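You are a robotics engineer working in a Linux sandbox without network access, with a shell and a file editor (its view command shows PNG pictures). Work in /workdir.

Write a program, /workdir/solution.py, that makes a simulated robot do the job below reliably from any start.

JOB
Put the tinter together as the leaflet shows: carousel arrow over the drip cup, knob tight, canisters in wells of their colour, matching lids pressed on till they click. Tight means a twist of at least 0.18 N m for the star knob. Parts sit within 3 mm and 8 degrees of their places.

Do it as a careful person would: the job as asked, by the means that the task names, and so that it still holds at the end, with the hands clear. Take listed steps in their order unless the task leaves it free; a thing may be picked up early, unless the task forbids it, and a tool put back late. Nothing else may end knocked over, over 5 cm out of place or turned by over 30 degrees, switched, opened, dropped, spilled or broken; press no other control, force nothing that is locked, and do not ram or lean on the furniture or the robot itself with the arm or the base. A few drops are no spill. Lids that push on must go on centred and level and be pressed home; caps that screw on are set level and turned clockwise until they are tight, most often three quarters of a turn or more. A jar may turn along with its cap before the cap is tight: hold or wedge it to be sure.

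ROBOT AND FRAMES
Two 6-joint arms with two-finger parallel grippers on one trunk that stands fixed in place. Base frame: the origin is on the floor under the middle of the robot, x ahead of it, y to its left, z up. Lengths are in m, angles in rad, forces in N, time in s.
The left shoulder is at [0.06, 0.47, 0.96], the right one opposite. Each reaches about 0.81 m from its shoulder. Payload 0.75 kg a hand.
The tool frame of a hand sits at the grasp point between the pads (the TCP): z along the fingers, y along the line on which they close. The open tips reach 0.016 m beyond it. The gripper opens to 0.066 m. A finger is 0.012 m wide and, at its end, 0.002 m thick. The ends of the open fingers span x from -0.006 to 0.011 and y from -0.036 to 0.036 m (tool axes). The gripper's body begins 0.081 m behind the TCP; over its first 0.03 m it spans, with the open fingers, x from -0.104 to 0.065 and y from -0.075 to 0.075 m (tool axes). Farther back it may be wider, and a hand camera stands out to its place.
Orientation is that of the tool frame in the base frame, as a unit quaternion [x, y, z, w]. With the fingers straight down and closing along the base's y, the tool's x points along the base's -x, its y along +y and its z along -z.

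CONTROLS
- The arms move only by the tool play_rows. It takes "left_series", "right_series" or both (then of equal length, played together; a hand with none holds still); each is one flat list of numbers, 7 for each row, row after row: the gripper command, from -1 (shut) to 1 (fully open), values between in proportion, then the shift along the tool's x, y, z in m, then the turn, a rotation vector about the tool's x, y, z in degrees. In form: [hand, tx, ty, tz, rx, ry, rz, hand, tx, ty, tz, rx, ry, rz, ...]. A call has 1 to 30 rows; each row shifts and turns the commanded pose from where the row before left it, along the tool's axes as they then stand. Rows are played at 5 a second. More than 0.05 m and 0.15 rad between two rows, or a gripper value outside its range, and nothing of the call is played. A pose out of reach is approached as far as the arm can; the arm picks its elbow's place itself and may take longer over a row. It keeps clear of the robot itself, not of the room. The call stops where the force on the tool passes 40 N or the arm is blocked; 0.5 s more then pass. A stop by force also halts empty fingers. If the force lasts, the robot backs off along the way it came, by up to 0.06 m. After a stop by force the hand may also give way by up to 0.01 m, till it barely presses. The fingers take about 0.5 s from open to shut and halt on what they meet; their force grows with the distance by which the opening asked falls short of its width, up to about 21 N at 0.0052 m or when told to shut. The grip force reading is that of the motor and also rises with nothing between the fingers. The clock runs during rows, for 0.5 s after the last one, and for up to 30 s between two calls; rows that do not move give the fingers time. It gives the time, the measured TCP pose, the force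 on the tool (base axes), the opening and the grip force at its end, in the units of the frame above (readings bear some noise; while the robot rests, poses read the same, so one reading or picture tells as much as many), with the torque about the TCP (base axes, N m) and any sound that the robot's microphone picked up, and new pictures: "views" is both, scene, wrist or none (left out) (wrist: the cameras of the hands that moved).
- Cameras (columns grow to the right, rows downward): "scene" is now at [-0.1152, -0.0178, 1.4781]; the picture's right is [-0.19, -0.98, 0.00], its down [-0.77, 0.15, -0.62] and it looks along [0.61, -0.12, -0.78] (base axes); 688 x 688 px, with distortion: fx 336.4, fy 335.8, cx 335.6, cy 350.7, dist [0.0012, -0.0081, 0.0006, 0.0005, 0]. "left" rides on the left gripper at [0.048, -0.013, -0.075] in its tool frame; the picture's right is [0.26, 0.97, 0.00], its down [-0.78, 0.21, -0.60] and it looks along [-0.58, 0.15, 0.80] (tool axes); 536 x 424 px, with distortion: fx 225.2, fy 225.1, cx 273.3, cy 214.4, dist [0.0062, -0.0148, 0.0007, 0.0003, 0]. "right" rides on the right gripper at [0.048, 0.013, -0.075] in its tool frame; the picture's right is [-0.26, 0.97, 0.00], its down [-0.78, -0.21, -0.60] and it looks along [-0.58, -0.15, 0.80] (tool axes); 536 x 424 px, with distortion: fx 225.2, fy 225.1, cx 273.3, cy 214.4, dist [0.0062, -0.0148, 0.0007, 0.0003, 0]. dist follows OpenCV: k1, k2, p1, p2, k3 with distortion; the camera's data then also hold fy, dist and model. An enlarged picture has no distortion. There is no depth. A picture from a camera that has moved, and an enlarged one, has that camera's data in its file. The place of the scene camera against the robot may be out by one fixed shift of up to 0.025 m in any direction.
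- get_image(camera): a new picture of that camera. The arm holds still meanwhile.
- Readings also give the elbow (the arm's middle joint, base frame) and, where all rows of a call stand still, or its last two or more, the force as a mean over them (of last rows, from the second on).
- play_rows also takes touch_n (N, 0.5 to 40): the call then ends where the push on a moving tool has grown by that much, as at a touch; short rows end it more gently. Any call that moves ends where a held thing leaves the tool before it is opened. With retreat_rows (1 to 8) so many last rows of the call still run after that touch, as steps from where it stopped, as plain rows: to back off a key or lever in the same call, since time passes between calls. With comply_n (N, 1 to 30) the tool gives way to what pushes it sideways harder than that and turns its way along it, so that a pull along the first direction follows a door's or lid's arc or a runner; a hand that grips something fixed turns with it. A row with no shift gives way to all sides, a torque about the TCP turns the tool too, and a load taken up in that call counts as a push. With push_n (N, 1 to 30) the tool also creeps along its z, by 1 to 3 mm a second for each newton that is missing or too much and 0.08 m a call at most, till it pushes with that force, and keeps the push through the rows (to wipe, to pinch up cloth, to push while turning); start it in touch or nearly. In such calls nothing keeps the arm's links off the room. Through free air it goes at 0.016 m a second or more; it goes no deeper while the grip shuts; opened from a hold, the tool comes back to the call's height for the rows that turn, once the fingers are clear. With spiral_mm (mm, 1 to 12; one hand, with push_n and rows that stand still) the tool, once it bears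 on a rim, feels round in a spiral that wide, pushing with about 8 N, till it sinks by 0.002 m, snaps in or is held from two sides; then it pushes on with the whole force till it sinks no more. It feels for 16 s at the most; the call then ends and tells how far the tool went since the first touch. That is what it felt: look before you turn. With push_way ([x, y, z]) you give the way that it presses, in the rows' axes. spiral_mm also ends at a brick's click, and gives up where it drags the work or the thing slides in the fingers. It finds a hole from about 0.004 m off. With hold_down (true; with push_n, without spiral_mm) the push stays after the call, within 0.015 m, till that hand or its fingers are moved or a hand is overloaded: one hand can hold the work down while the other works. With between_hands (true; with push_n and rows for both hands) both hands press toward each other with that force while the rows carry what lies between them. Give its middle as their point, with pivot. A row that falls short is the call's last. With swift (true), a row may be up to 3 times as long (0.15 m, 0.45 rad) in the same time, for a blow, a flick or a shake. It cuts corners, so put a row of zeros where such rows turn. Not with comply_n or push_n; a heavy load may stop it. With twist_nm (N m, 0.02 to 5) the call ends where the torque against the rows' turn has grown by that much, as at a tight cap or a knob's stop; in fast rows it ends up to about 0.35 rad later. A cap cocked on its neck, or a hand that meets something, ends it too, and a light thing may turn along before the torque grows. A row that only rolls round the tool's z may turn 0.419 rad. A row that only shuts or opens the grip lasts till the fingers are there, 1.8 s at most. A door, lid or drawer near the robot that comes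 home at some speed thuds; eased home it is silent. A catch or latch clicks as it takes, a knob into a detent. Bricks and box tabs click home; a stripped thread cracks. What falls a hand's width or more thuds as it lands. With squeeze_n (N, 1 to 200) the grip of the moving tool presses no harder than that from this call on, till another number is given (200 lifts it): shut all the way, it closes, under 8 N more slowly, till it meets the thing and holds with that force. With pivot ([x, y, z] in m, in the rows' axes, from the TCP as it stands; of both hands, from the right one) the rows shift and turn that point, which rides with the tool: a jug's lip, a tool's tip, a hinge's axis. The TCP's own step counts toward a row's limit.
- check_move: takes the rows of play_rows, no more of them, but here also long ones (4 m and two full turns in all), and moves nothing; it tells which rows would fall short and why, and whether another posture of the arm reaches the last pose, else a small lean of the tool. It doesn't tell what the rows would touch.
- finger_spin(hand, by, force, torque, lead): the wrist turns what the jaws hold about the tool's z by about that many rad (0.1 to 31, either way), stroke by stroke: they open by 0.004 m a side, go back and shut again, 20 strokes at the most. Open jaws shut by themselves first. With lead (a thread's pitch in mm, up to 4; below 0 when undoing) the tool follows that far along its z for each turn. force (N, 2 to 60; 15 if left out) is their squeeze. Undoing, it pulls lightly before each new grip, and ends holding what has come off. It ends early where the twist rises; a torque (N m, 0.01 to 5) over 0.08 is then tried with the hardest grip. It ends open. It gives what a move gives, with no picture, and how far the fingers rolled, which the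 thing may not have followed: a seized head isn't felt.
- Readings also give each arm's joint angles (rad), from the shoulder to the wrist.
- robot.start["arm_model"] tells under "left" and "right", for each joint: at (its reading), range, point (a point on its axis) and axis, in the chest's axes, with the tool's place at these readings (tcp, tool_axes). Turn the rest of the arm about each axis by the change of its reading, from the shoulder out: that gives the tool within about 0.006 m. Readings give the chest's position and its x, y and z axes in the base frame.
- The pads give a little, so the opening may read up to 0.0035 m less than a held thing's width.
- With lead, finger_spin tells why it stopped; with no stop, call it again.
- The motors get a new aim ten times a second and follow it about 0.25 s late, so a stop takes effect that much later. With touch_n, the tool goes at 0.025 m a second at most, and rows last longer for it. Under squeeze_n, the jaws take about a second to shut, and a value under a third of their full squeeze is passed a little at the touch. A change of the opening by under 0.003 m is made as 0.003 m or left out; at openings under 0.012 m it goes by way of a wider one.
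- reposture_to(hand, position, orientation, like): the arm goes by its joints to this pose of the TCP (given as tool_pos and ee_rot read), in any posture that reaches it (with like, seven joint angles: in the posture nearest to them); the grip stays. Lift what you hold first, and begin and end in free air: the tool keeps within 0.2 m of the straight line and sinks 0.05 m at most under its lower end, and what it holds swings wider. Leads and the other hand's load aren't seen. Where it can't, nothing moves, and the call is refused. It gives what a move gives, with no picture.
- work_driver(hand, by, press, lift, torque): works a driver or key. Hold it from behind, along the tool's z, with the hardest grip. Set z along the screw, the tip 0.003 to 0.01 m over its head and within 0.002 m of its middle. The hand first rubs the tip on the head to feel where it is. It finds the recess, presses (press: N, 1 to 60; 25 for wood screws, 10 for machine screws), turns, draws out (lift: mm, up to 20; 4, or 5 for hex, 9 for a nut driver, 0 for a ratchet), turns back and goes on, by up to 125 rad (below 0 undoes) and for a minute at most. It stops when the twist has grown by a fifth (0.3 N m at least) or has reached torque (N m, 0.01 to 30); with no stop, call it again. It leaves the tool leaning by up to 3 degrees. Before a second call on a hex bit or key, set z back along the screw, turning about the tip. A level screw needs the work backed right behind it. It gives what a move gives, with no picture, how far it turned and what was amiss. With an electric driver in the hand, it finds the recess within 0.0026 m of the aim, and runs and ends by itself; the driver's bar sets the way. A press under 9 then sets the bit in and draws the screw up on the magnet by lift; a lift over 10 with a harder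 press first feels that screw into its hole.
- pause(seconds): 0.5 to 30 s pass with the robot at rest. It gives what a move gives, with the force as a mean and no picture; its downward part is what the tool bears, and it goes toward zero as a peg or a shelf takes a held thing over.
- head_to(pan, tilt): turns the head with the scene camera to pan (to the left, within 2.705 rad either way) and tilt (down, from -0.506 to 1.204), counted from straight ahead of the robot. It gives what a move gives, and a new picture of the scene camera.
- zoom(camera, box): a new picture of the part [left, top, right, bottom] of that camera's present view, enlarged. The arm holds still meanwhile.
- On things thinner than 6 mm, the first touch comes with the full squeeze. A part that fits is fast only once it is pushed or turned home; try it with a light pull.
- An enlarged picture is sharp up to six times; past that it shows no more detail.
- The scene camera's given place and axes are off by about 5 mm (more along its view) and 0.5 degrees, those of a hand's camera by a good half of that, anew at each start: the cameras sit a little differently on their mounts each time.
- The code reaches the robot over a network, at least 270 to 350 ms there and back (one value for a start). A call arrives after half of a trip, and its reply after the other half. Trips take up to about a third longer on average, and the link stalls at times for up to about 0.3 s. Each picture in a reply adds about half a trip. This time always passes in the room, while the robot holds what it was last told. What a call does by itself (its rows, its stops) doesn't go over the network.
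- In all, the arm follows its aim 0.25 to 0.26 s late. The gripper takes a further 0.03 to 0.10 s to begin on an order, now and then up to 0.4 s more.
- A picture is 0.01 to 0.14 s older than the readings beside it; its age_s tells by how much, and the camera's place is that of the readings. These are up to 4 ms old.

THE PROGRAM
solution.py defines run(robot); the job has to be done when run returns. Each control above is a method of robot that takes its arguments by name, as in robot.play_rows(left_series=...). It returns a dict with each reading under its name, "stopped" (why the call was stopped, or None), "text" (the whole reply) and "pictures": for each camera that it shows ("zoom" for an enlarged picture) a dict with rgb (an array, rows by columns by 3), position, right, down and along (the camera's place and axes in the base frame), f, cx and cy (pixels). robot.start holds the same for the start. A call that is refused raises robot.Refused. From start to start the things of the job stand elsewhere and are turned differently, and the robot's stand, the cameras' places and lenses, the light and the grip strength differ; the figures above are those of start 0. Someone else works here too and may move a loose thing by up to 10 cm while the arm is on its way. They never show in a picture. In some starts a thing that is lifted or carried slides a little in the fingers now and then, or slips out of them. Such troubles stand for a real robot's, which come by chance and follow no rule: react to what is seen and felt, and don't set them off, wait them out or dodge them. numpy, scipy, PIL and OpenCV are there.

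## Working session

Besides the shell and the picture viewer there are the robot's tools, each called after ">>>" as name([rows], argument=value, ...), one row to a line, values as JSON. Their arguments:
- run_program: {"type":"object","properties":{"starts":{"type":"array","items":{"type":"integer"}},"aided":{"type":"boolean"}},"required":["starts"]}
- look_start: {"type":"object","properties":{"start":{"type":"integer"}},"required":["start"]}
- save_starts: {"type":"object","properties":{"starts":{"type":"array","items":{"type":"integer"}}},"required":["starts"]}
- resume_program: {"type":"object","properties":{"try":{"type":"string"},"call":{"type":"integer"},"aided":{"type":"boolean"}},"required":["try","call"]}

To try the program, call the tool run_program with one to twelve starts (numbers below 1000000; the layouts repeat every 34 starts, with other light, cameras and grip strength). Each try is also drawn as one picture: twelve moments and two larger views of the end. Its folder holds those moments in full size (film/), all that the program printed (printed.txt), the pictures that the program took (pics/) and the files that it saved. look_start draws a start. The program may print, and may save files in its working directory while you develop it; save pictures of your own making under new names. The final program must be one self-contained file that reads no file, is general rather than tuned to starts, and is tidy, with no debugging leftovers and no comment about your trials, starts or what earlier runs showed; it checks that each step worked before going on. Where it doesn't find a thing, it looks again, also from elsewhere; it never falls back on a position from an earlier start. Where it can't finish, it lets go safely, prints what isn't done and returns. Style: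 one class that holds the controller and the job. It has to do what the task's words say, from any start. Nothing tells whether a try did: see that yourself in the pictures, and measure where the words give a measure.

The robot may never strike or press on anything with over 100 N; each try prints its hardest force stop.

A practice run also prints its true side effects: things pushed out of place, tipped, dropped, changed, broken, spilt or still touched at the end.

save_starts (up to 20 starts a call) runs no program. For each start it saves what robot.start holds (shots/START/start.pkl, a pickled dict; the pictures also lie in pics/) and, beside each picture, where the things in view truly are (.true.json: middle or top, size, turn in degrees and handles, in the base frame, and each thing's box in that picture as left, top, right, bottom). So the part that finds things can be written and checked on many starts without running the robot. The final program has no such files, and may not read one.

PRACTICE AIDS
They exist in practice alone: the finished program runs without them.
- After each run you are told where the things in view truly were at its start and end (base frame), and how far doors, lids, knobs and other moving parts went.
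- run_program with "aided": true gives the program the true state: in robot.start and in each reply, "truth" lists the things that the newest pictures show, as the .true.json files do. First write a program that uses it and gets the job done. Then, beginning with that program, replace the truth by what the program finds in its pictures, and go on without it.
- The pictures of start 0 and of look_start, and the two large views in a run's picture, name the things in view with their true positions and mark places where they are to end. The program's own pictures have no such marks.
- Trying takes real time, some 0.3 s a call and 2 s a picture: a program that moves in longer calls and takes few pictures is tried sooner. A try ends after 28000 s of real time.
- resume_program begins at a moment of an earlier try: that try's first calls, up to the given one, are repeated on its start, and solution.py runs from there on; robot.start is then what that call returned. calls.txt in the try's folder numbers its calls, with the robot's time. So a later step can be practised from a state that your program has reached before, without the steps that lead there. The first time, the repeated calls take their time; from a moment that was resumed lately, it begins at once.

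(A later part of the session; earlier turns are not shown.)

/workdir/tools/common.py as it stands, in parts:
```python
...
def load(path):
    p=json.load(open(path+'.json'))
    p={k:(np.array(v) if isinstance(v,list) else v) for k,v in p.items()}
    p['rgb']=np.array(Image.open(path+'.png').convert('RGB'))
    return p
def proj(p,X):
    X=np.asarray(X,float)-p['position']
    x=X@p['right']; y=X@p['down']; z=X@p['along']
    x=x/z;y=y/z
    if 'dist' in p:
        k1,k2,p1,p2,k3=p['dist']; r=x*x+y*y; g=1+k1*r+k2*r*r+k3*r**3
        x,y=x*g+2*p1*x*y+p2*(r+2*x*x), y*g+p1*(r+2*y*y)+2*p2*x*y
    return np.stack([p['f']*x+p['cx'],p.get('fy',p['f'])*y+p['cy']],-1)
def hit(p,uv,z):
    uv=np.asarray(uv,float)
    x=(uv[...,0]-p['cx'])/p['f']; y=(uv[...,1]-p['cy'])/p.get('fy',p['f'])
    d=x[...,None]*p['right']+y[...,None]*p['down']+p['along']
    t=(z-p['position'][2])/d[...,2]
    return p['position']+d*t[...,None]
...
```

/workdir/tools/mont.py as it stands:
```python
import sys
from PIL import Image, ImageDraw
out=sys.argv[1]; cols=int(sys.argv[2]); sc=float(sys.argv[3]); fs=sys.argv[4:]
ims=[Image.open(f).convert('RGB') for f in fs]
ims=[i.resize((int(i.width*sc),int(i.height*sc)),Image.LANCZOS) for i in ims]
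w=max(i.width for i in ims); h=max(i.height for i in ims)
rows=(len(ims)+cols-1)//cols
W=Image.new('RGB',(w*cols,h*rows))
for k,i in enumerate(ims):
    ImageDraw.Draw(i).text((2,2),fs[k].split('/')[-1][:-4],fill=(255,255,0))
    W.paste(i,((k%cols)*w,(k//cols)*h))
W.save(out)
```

View /workdir/pics/a.png

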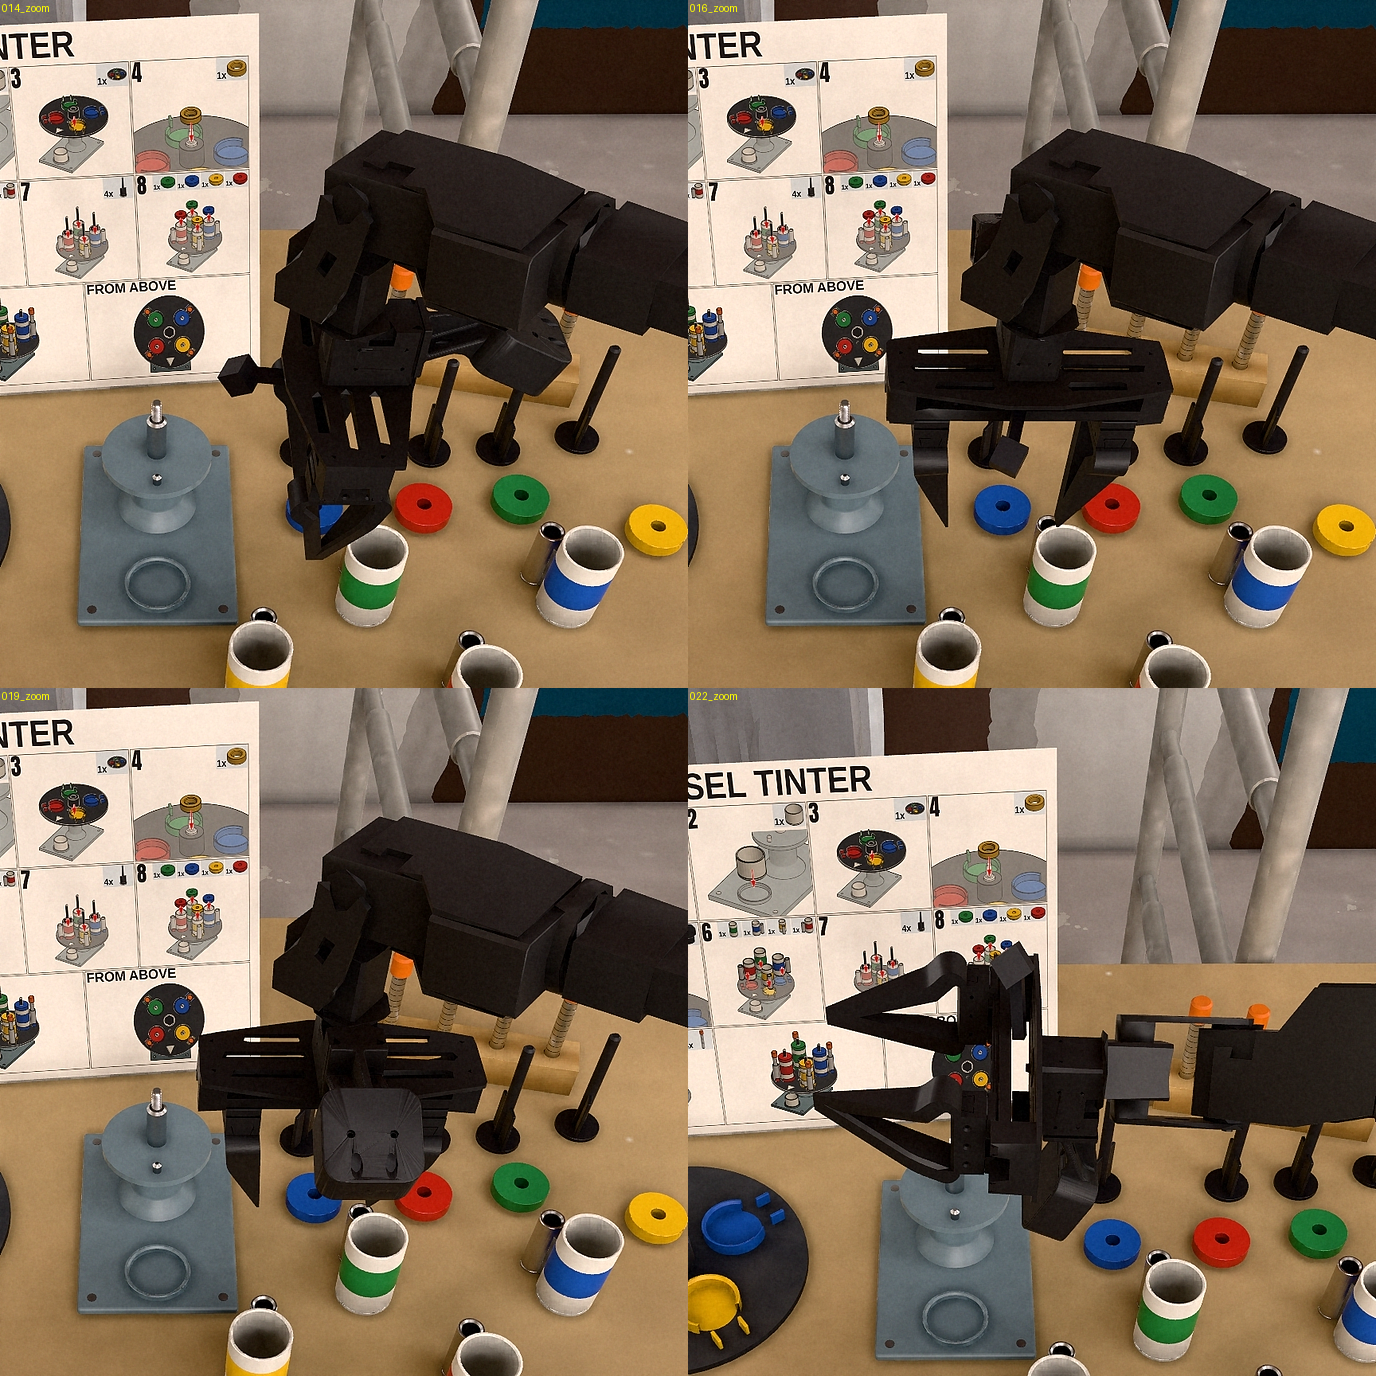

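View /workdir/pics/b.png

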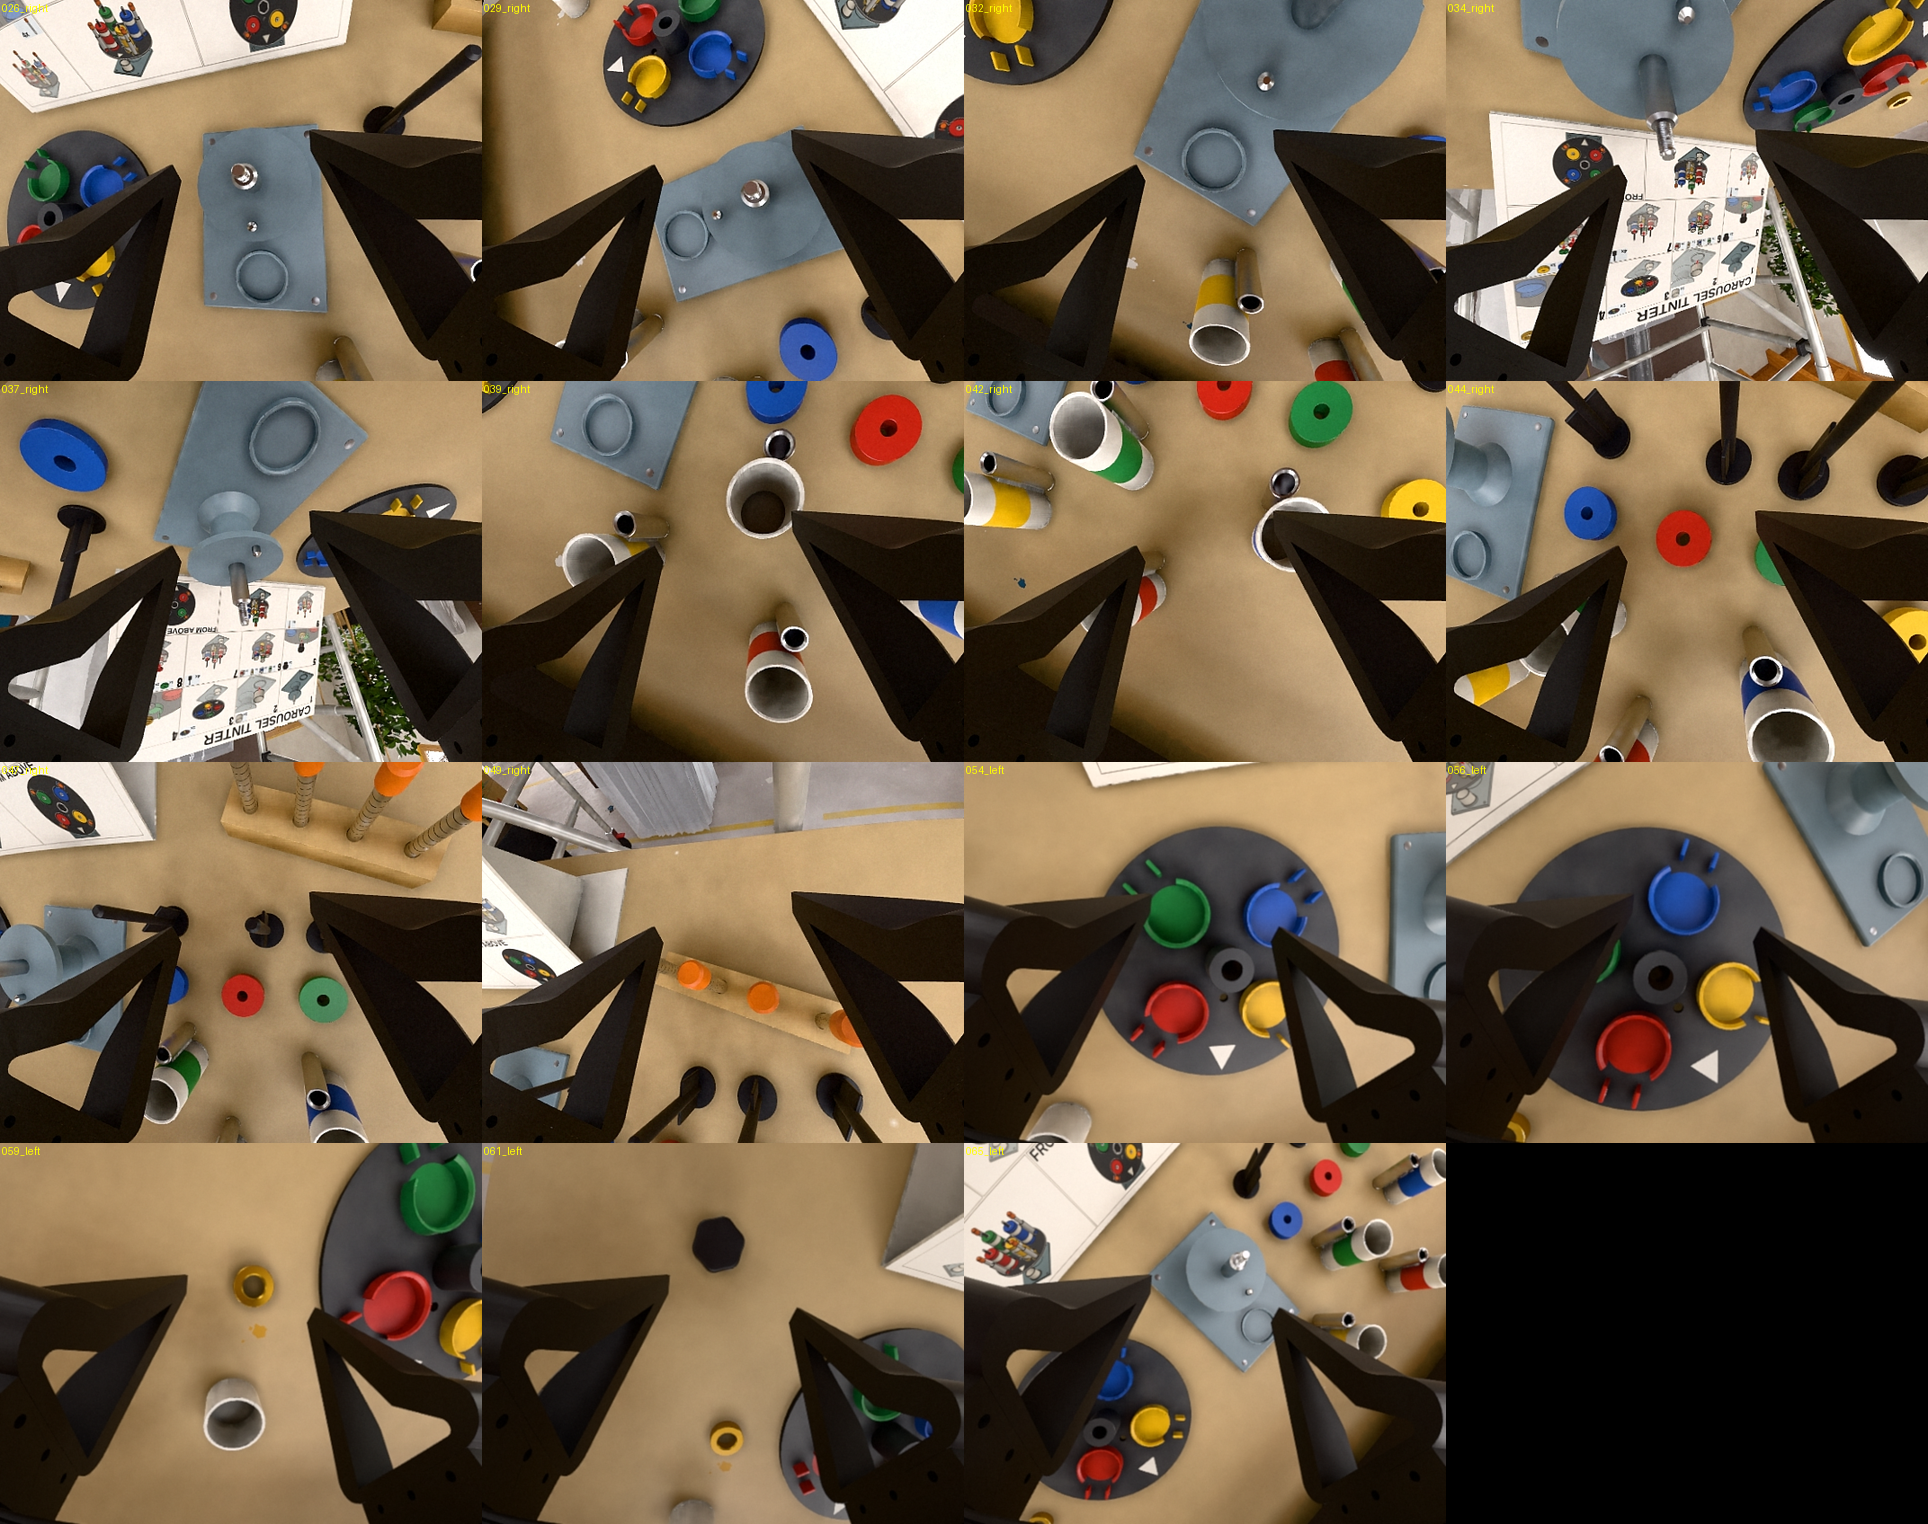

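```bash
cd /workdir; P=runs/005_start6/pics; python3 tools/mont.py pics/a.png 3 1 $P/005_zoom.png $P/006_zoom.png $P/007_zoom.png $P/009_zoom.png $P/010_zoom.png $P/011_zoom.png; cat > /tmp/t.py <<'EOF'
import pickle
L=pickle.load(open('runs/005_start6/log.pkl','rb'))
seen={}
for tag,r in L:
    for t in r.get('truth') or []:
        seen.setdefault((t['name'],tuple(t['centre'])),t)
for k,t in seen.items():
    if 'lid' in k[0] or not any(w in k[0] for w in ('stirrer','plunger','canister')): print(t)
print([r.get('taken') for t,r in L][:12])
EOF
python3 /tmp/t.py
```

```text
{'name': 'drip cup', 'centre': [0.384, 0.401, 0.756], 'size': [0.046, 0.046, 0.032], 'yaw': -87.0, 'tilt': 0, 'foot_top_z': [0.74, 0.772]}
{'name': 'tinter carousel', 'centre': [0.514, 0.229, 0.757], 'size': [0.228, 0.228, 0.034], 'yaw': -99.0, 'tilt': 0, 'foot_top_z': [0.74, 0.774]}
{'name': 'brass spacer', 'centre': [0.483, 0.394, 0.744], 'size': [0.03, 0.03, 0.009], 'yaw': -111.0, 'tilt': 0, 'foot_top_z': [0.74, 0.749]}
{'name': 'star knob', 'centre': [0.635, 0.445, 0.754], 'size': [0.032, 0.032, 0.028], 'yaw': -92.0, 'tilt': 0, 'foot_top_z': [0.74, 0.768]}
[None, None, '', None, None, None, None, None, None, None, None, None]
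```

View /workdir/pics/a.png

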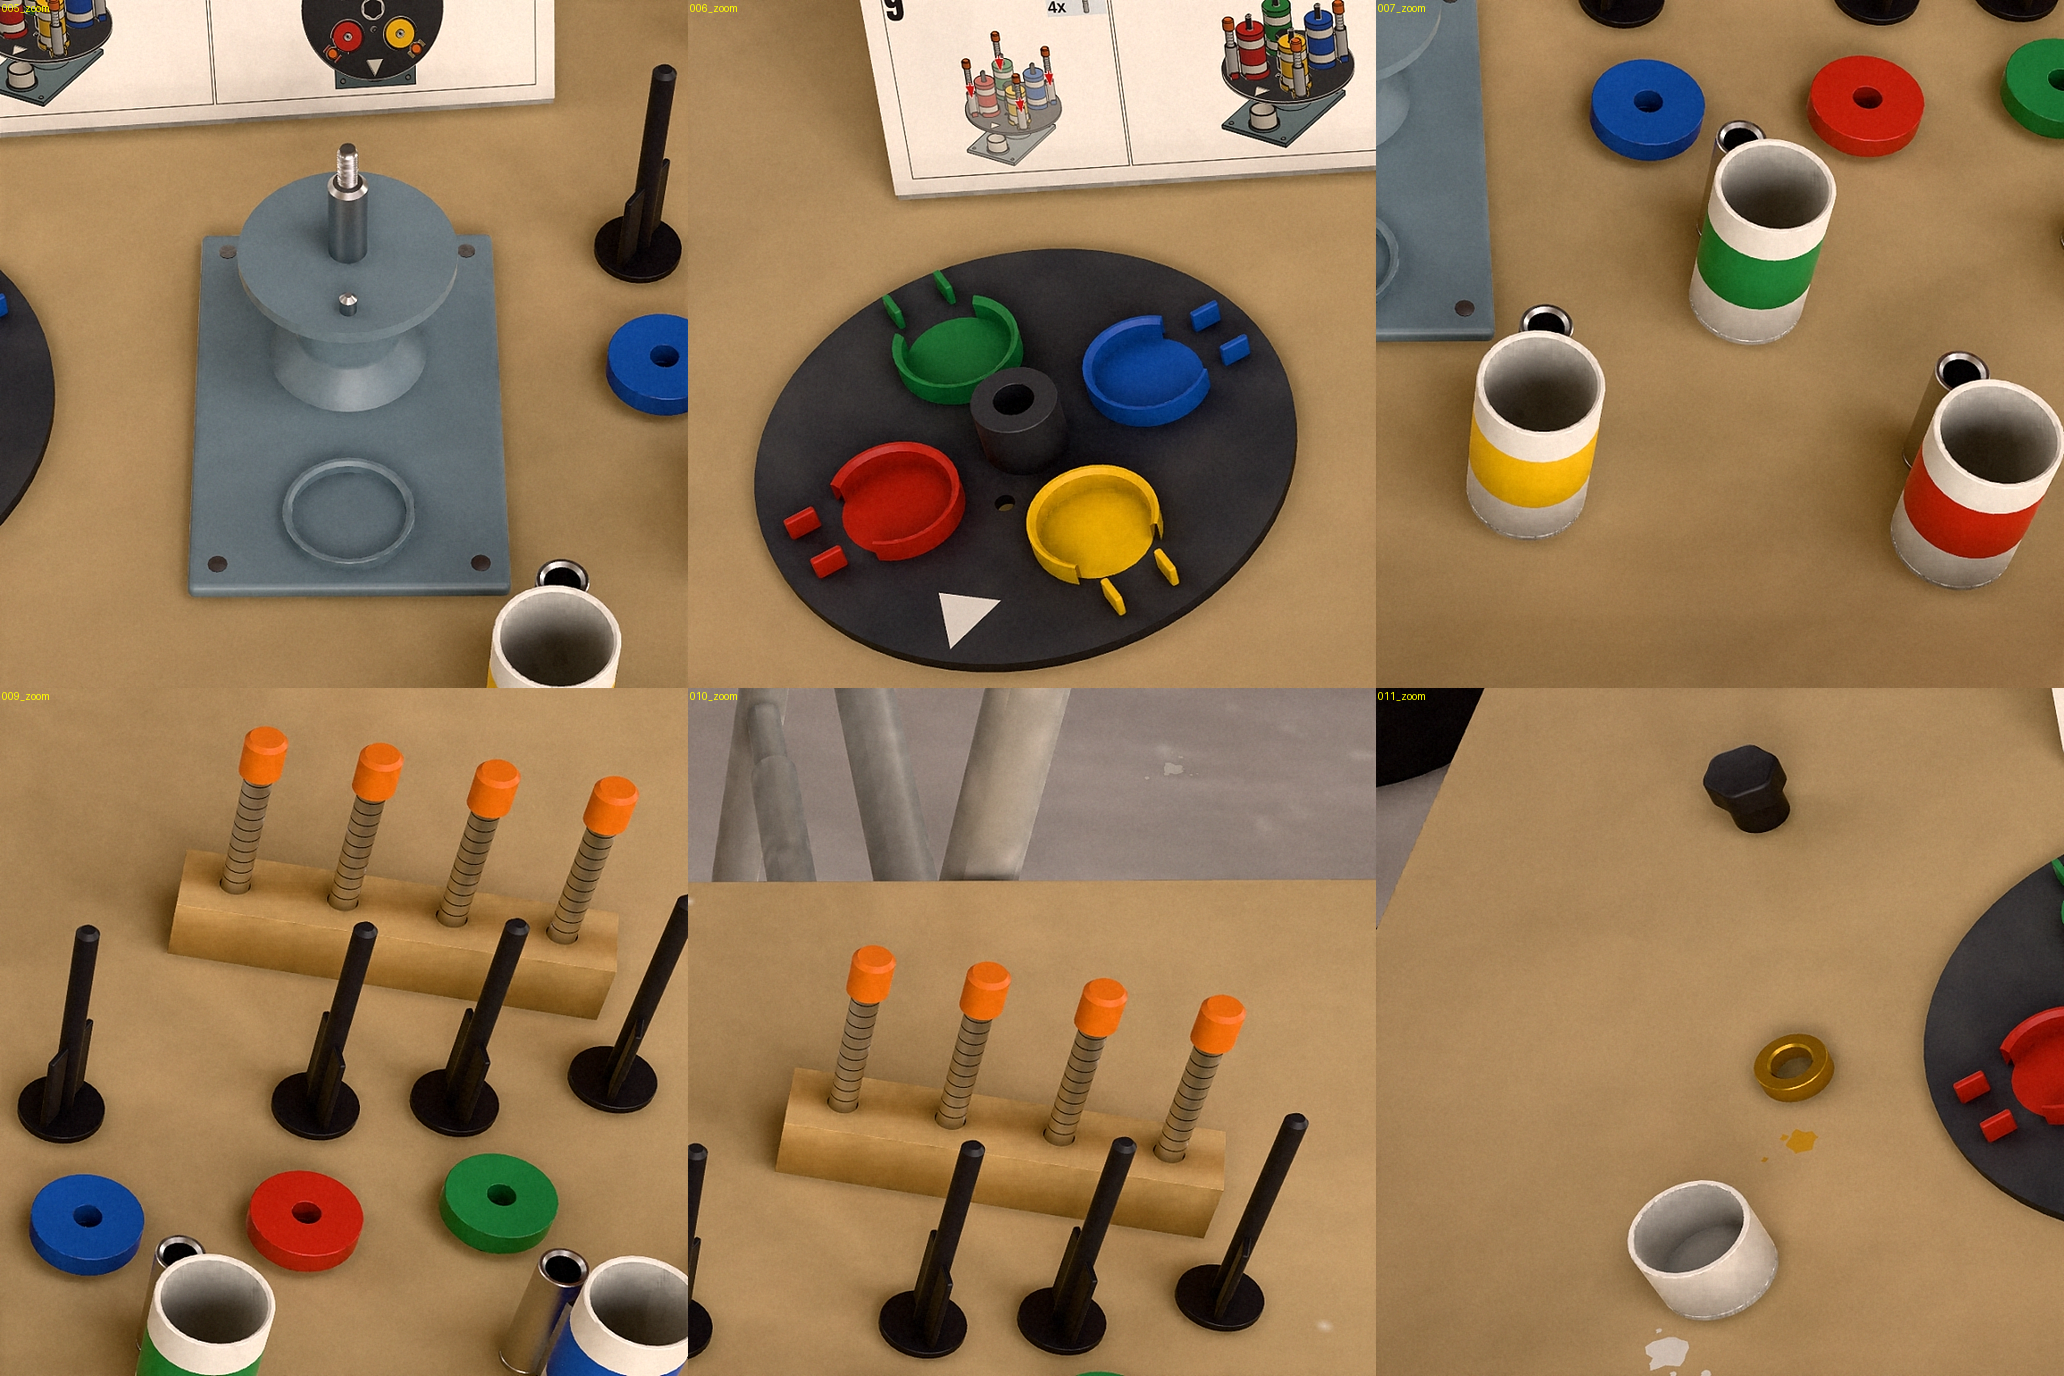

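```bash
cd /workdir; cat > /tmp/t.py <<'EOF'
import sys; sys.path.insert(0,'tools')
from common import *
from scipy.optimize import least_squares
from scipy.spatial.transform import Rotation as Rot
P={k:load(f'runs/005_start6/pics/{k:03d}_zoom') for k in range(5,12)}
obs=[(6,(326,398),(0.514,0.229,0.774)),(11,(312,542),(0.384,0.401,0.772)),(11,(418,372),(0.483,0.394,0.749)),(11,(369,81),(0.635,0.445,0.768)),
(10,(185,268),(0.721,-0.228,0.852)),(10,(300,284),(0.709,-0.277,0.852)),(10,(417,301),(0.698,-0.325,0.852)),(10,(536,317),(0.686,-0.374,0.852)),
(9,(87,242),(0.604,-0.14,0.848)),(9,(365,239),(0.605,-0.255,0.848)),(9,(517,236),(0.607,-0.317,0.848)),
(7,(164,381),(0.358-0.0114,-0.086+0.0016,0.815)),(7,(398,185),(0.447-0.0113,-0.176-0.0022,0.815))]
def mod(p,x):
    q=dict(p); R=Rot.from_rotvec(x[3:]).as_matrix(); q['position']=p['position']+x[:3]
    for k in ('right','down','along'): q[k]=R@p[k]
    return q
f=lambda x:np.concatenate([proj(mod(P[k],x),X)-uv for k,uv,X in obs])
s=least_squares(f,np.zeros(6)); print(s.x[:3],np.degrees(s.x[3:]),s.fun.round(1))
P={k:mod(p,s.x) for k,p in P.items()}
def H(k,uv,z,n=''): r=hit(P[k],uv,z); print(n,r); return r
def Z(k,uv,xy,n=''):
    zs=np.arange(0.72,0.95,0.0001); d=np.linalg.norm(proj(P[k],np.c_[np.tile(xy[:2],(len(zs),1)),zs])-uv,axis=1); print(n,'z',zs[d.argmin()]-0.74,d.min())
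H(5,(190,596),0.74,'fl'); H(5,(509,594),0.74,'fr'); 
for z in (0.748,):
    H(5,(204,236),z,'bl'); H(5,(491,234),z,'br'); H(5,(190,586),z,'fl'); H(5,(510,584),z,'fr')
    for uv in ((217,564),(481,563),(227,251),(466,250)): H(5,uv,z,'screw')
    a=H(5,(272,366),z,'cone l'); b=H(5,(426,366),z,'cone r'); H(5,(349,412),z,'cone front')
for uv in ((282,507),(415,507),(348,458),(348,561),(294,510),(403,510)): H(5,uv,0.753,'ring')
c=(a+b)/2; H(5,(349,358),0.748)
c[0]=0.5335
for n,uv in (('stud top',(347,148)),('spindle top',(347,184)),('sp chamfer',(347,190)),('disc',(348,250))): Z(5,uv,c,n)
for z in (0.81,0.815):
  for uv in ((237,250),(458,250),(348,171),(348,334),(348,309),(329,250),(368,250)): H(5,uv,z,'disc')
C=np.array([0.514,0.229,0]); Rz=Rot.from_euler('z',99-90,degrees=True).as_matrix()
def L(uv,z,n): 
    r=Rz@(hit(P[6],(uv[0]-688,uv[1]),0.74+z)-C); print(n,r[:2],np.hypot(*r[:2]).round(4),np.degrees(np.arctan2(r[1],r[0])).round(1))
for uv in ((938,592),(1001,600),(950,649)): L(uv,0.005,'arrow')
for uv in ((1004,502),(995,502),(1015,502)): L(uv,0.005,'hole')
for uv in ((971,398),(1058,398),(993,399),(1034,399)): L(uv,0.034,'hub')
for uv in ((1028,513),(1162,513),(1096,465),(1039,517),(1096,516),(1079,566),(1160,526),(1103,581),(1121,599),(1156,551),(1174,568)): L(uv,0.017,'yellow')
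for uv in ((1095,531),(1126,574)): L(uv,0.005,'yfloor')
print('can'); cc=np.array([0.358-0.0114,-0.086+0.0016])
for uv in ((100,381),(229,381),(108,381),(221,381)): print(np.linalg.norm(hit(P[7],uv,0.815)[:2]-cc))
fr=cc+0.023*np.array([-0.98,0.17])
for uv in ((157,462),(154,508),(150,539)): Z(7,uv,fr,'band')
b=cc+0.037*np.array([np.cos(-0.14),np.sin(-0.14)]); Z(7,(170,323),b,'barrel')
for uv in ((143,323),(196,323),(154,324),(187,324)): print(hit(P[7],uv,0.805)[:2]-cc)
print('lid'); l=H(7,(272,101),0.757)
for uv in ((215,101),(329,101),(257,101),(287,101)): print(np.linalg.norm(hit(P[7],uv,0.757)-l))
Z(7,(269,160),l+0.024*np.array([-0.97,0.22,0]))
print('plunger'); l=np.array([0.721,-0.228,0]);  Z(10,(176,314),l+0.0095*np.array([-0.97,0.26,0]),'capbot'); Z(10,(154,415),l,'rack')
for uv in ((150,350),(181,353)): print(hit(P[10],uv,0.805))
for uv in ((104,380),(536,441),(531,497),(93,432)): H(10,uv,0.768,'rack')
for uv in ((88,480),(517,548)): H(10,uv,0.74,'rack')
EOF
python3 /tmp/t.py
```

```text
[ 0.0166 -0.0095  0.0144] [ 0.2473  0.6585 -0.2403] [ 0.4  2.   3.4 -3.3 -2.3  1.7 -2.2  0.6  0.8 -0.3  1.8  0.9 -0.2 -0.2  0.   1.4 -0.9 -0.6  1.1 -0.6 -0.7 -1.7 -0.4 -0.  -0.9  0.5]
fl [0.4168 0.0538 0.74  ]
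fr [ 0.4172 -0.0751  0.74  ]
bl [0.6078 0.0537 0.748 ]
br [ 0.6082 -0.0749  0.748 ]
fl [0.4161 0.0533 0.748 ]
fr [ 0.4165 -0.075   0.748 ]
screw [0.4269 0.0427 0.748 ]
screw [ 0.4269 -0.0637  0.748 ]
screw [0.5986 0.0432 0.748 ]
screw [ 0.5985 -0.0634  0.748 ]
cone l [0.5314 0.0221 0.748 ]
cone r [ 0.531 -0.044  0.748]
cone front [ 0.5057 -0.0108  0.748 ]
ring [0.4518 0.0167 0.753 ]
ring [ 0.4515 -0.0375  0.753 ]
ring [ 0.477  -0.0103  0.753 ]
ring [ 0.4246 -0.0101  0.753 ]
ring [0.4502 0.0118 0.753 ]
ring [ 0.45   -0.0326  0.753 ]
 [ 0.5357 -0.0109  0.748 ]
stud top z 0.13279999999998315 1.499071994206025
spindle top z 0.11369999999998526 1.5739721885877453
sp chamfer z 0.11039999999998562 1.5852162334975992
disc z 0.07679999999998932 0.7131049125213238
disc [0.5402 0.0347 0.81  ]
disc [ 0.5397 -0.0556  0.81  ]
disc [ 0.585  -0.0108  0.81  ]
disc [ 0.4946 -0.0105  0.81  ]
disc [ 0.5078 -0.0105  0.81  ]
disc [ 0.54   -0.0029  0.81  ]
disc [ 0.5399 -0.0188  0.81  ]
disc [0.5355 0.0344 0.815 ]
disc [ 0.5349 -0.0552  0.815 ]
disc [ 0.5799 -0.0108  0.815 ]
disc [ 0.4901 -0.0105  0.815 ]
disc [ 0.5033 -0.0105  0.815 ]
disc [ 0.5352 -0.0029  0.815 ]
disc [ 0.5351 -0.0187  0.815 ]
arrow [-0.0806  0.0142] 0.0819 170.0
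arrow [-0.0806 -0.0124] 0.0816 -171.2
arrow [-0.1071  0.0006] 0.1071 179.7
hole [-0.0316  0.0013] 0.0316 177.6
hole [-0.0321  0.0051] 0.0325 171.0
hole [-0.0309 -0.0032] 0.031 -174.0
hub [-0.0017  0.0182] 0.0183 95.2
hub [ 0.0038 -0.0177] 0.0181 -77.9
hub [-0.0008  0.009 ] 0.009 95.2
hub [ 0.0018 -0.0079] 0.0081 -77.5
yellow [-0.0444 -0.0155] 0.047 -160.7
yellow [-0.036 -0.07 ] 0.0787 -117.3
yellow [-0.0156 -0.0362] 0.0394 -113.3
yellow [-0.0457 -0.0206] 0.0501 -155.7
yellow [-0.0416 -0.0436] 0.0603 -133.7
yellow [-0.0674 -0.0438] 0.0804 -147.0
yellow [-0.0427 -0.0709] 0.0828 -121.1
yellow [-0.0733 -0.0554] 0.0919 -142.9
yellow [-0.0808 -0.065 ] 0.1037 -141.2
yellow [-0.0554 -0.0726] 0.0913 -127.3
yellow [-0.0626 -0.082 ] 0.1032 -127.4
yfloor [-0.0406 -0.0406] 0.0574 -135.0
yfloor [-0.0602 -0.0592] 0.0844 -135.5
can
0.022801674968255477
0.023445020768830864
0.01993286271131307
0.02057780984360358
band z 0.056699999999991535 4.7074904848187265
band z 0.02449999999999508 7.85791161039095
band z 0.0013999999999976254 8.020394378274174
barrel z 0.05929999999999125 1.1974409552862308
[0.0326 0.0051]
[ 0.0325 -0.0145]
[0.0321 0.001 ]
[ 0.032  -0.0112]
lid
 [ 0.5284 -0.1448  0.757 ]
0.02420876603487243
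0.024201822571691522
0.006370054592994478
0.006369573743752916
 z 0.00689999999999702 7.854524141645881
plunger
capbot z 0.09469999999998735 0.2927089697902478
rack z 0.02949999999999453 0.08344424602051326
[ 0.7238 -0.2205  0.805 ]
[ 0.7217 -0.2344  0.805 ]
rack [ 0.7474 -0.2076  0.768 ]
rack [ 0.7037 -0.4038  0.768 ]
rack [ 0.6665 -0.3936  0.768 ]
rack [ 0.7112 -0.1986  0.768 ]
rack [ 0.7095 -0.2002  0.74  ]
rack [ 0.6627 -0.3949  0.74  ]
```

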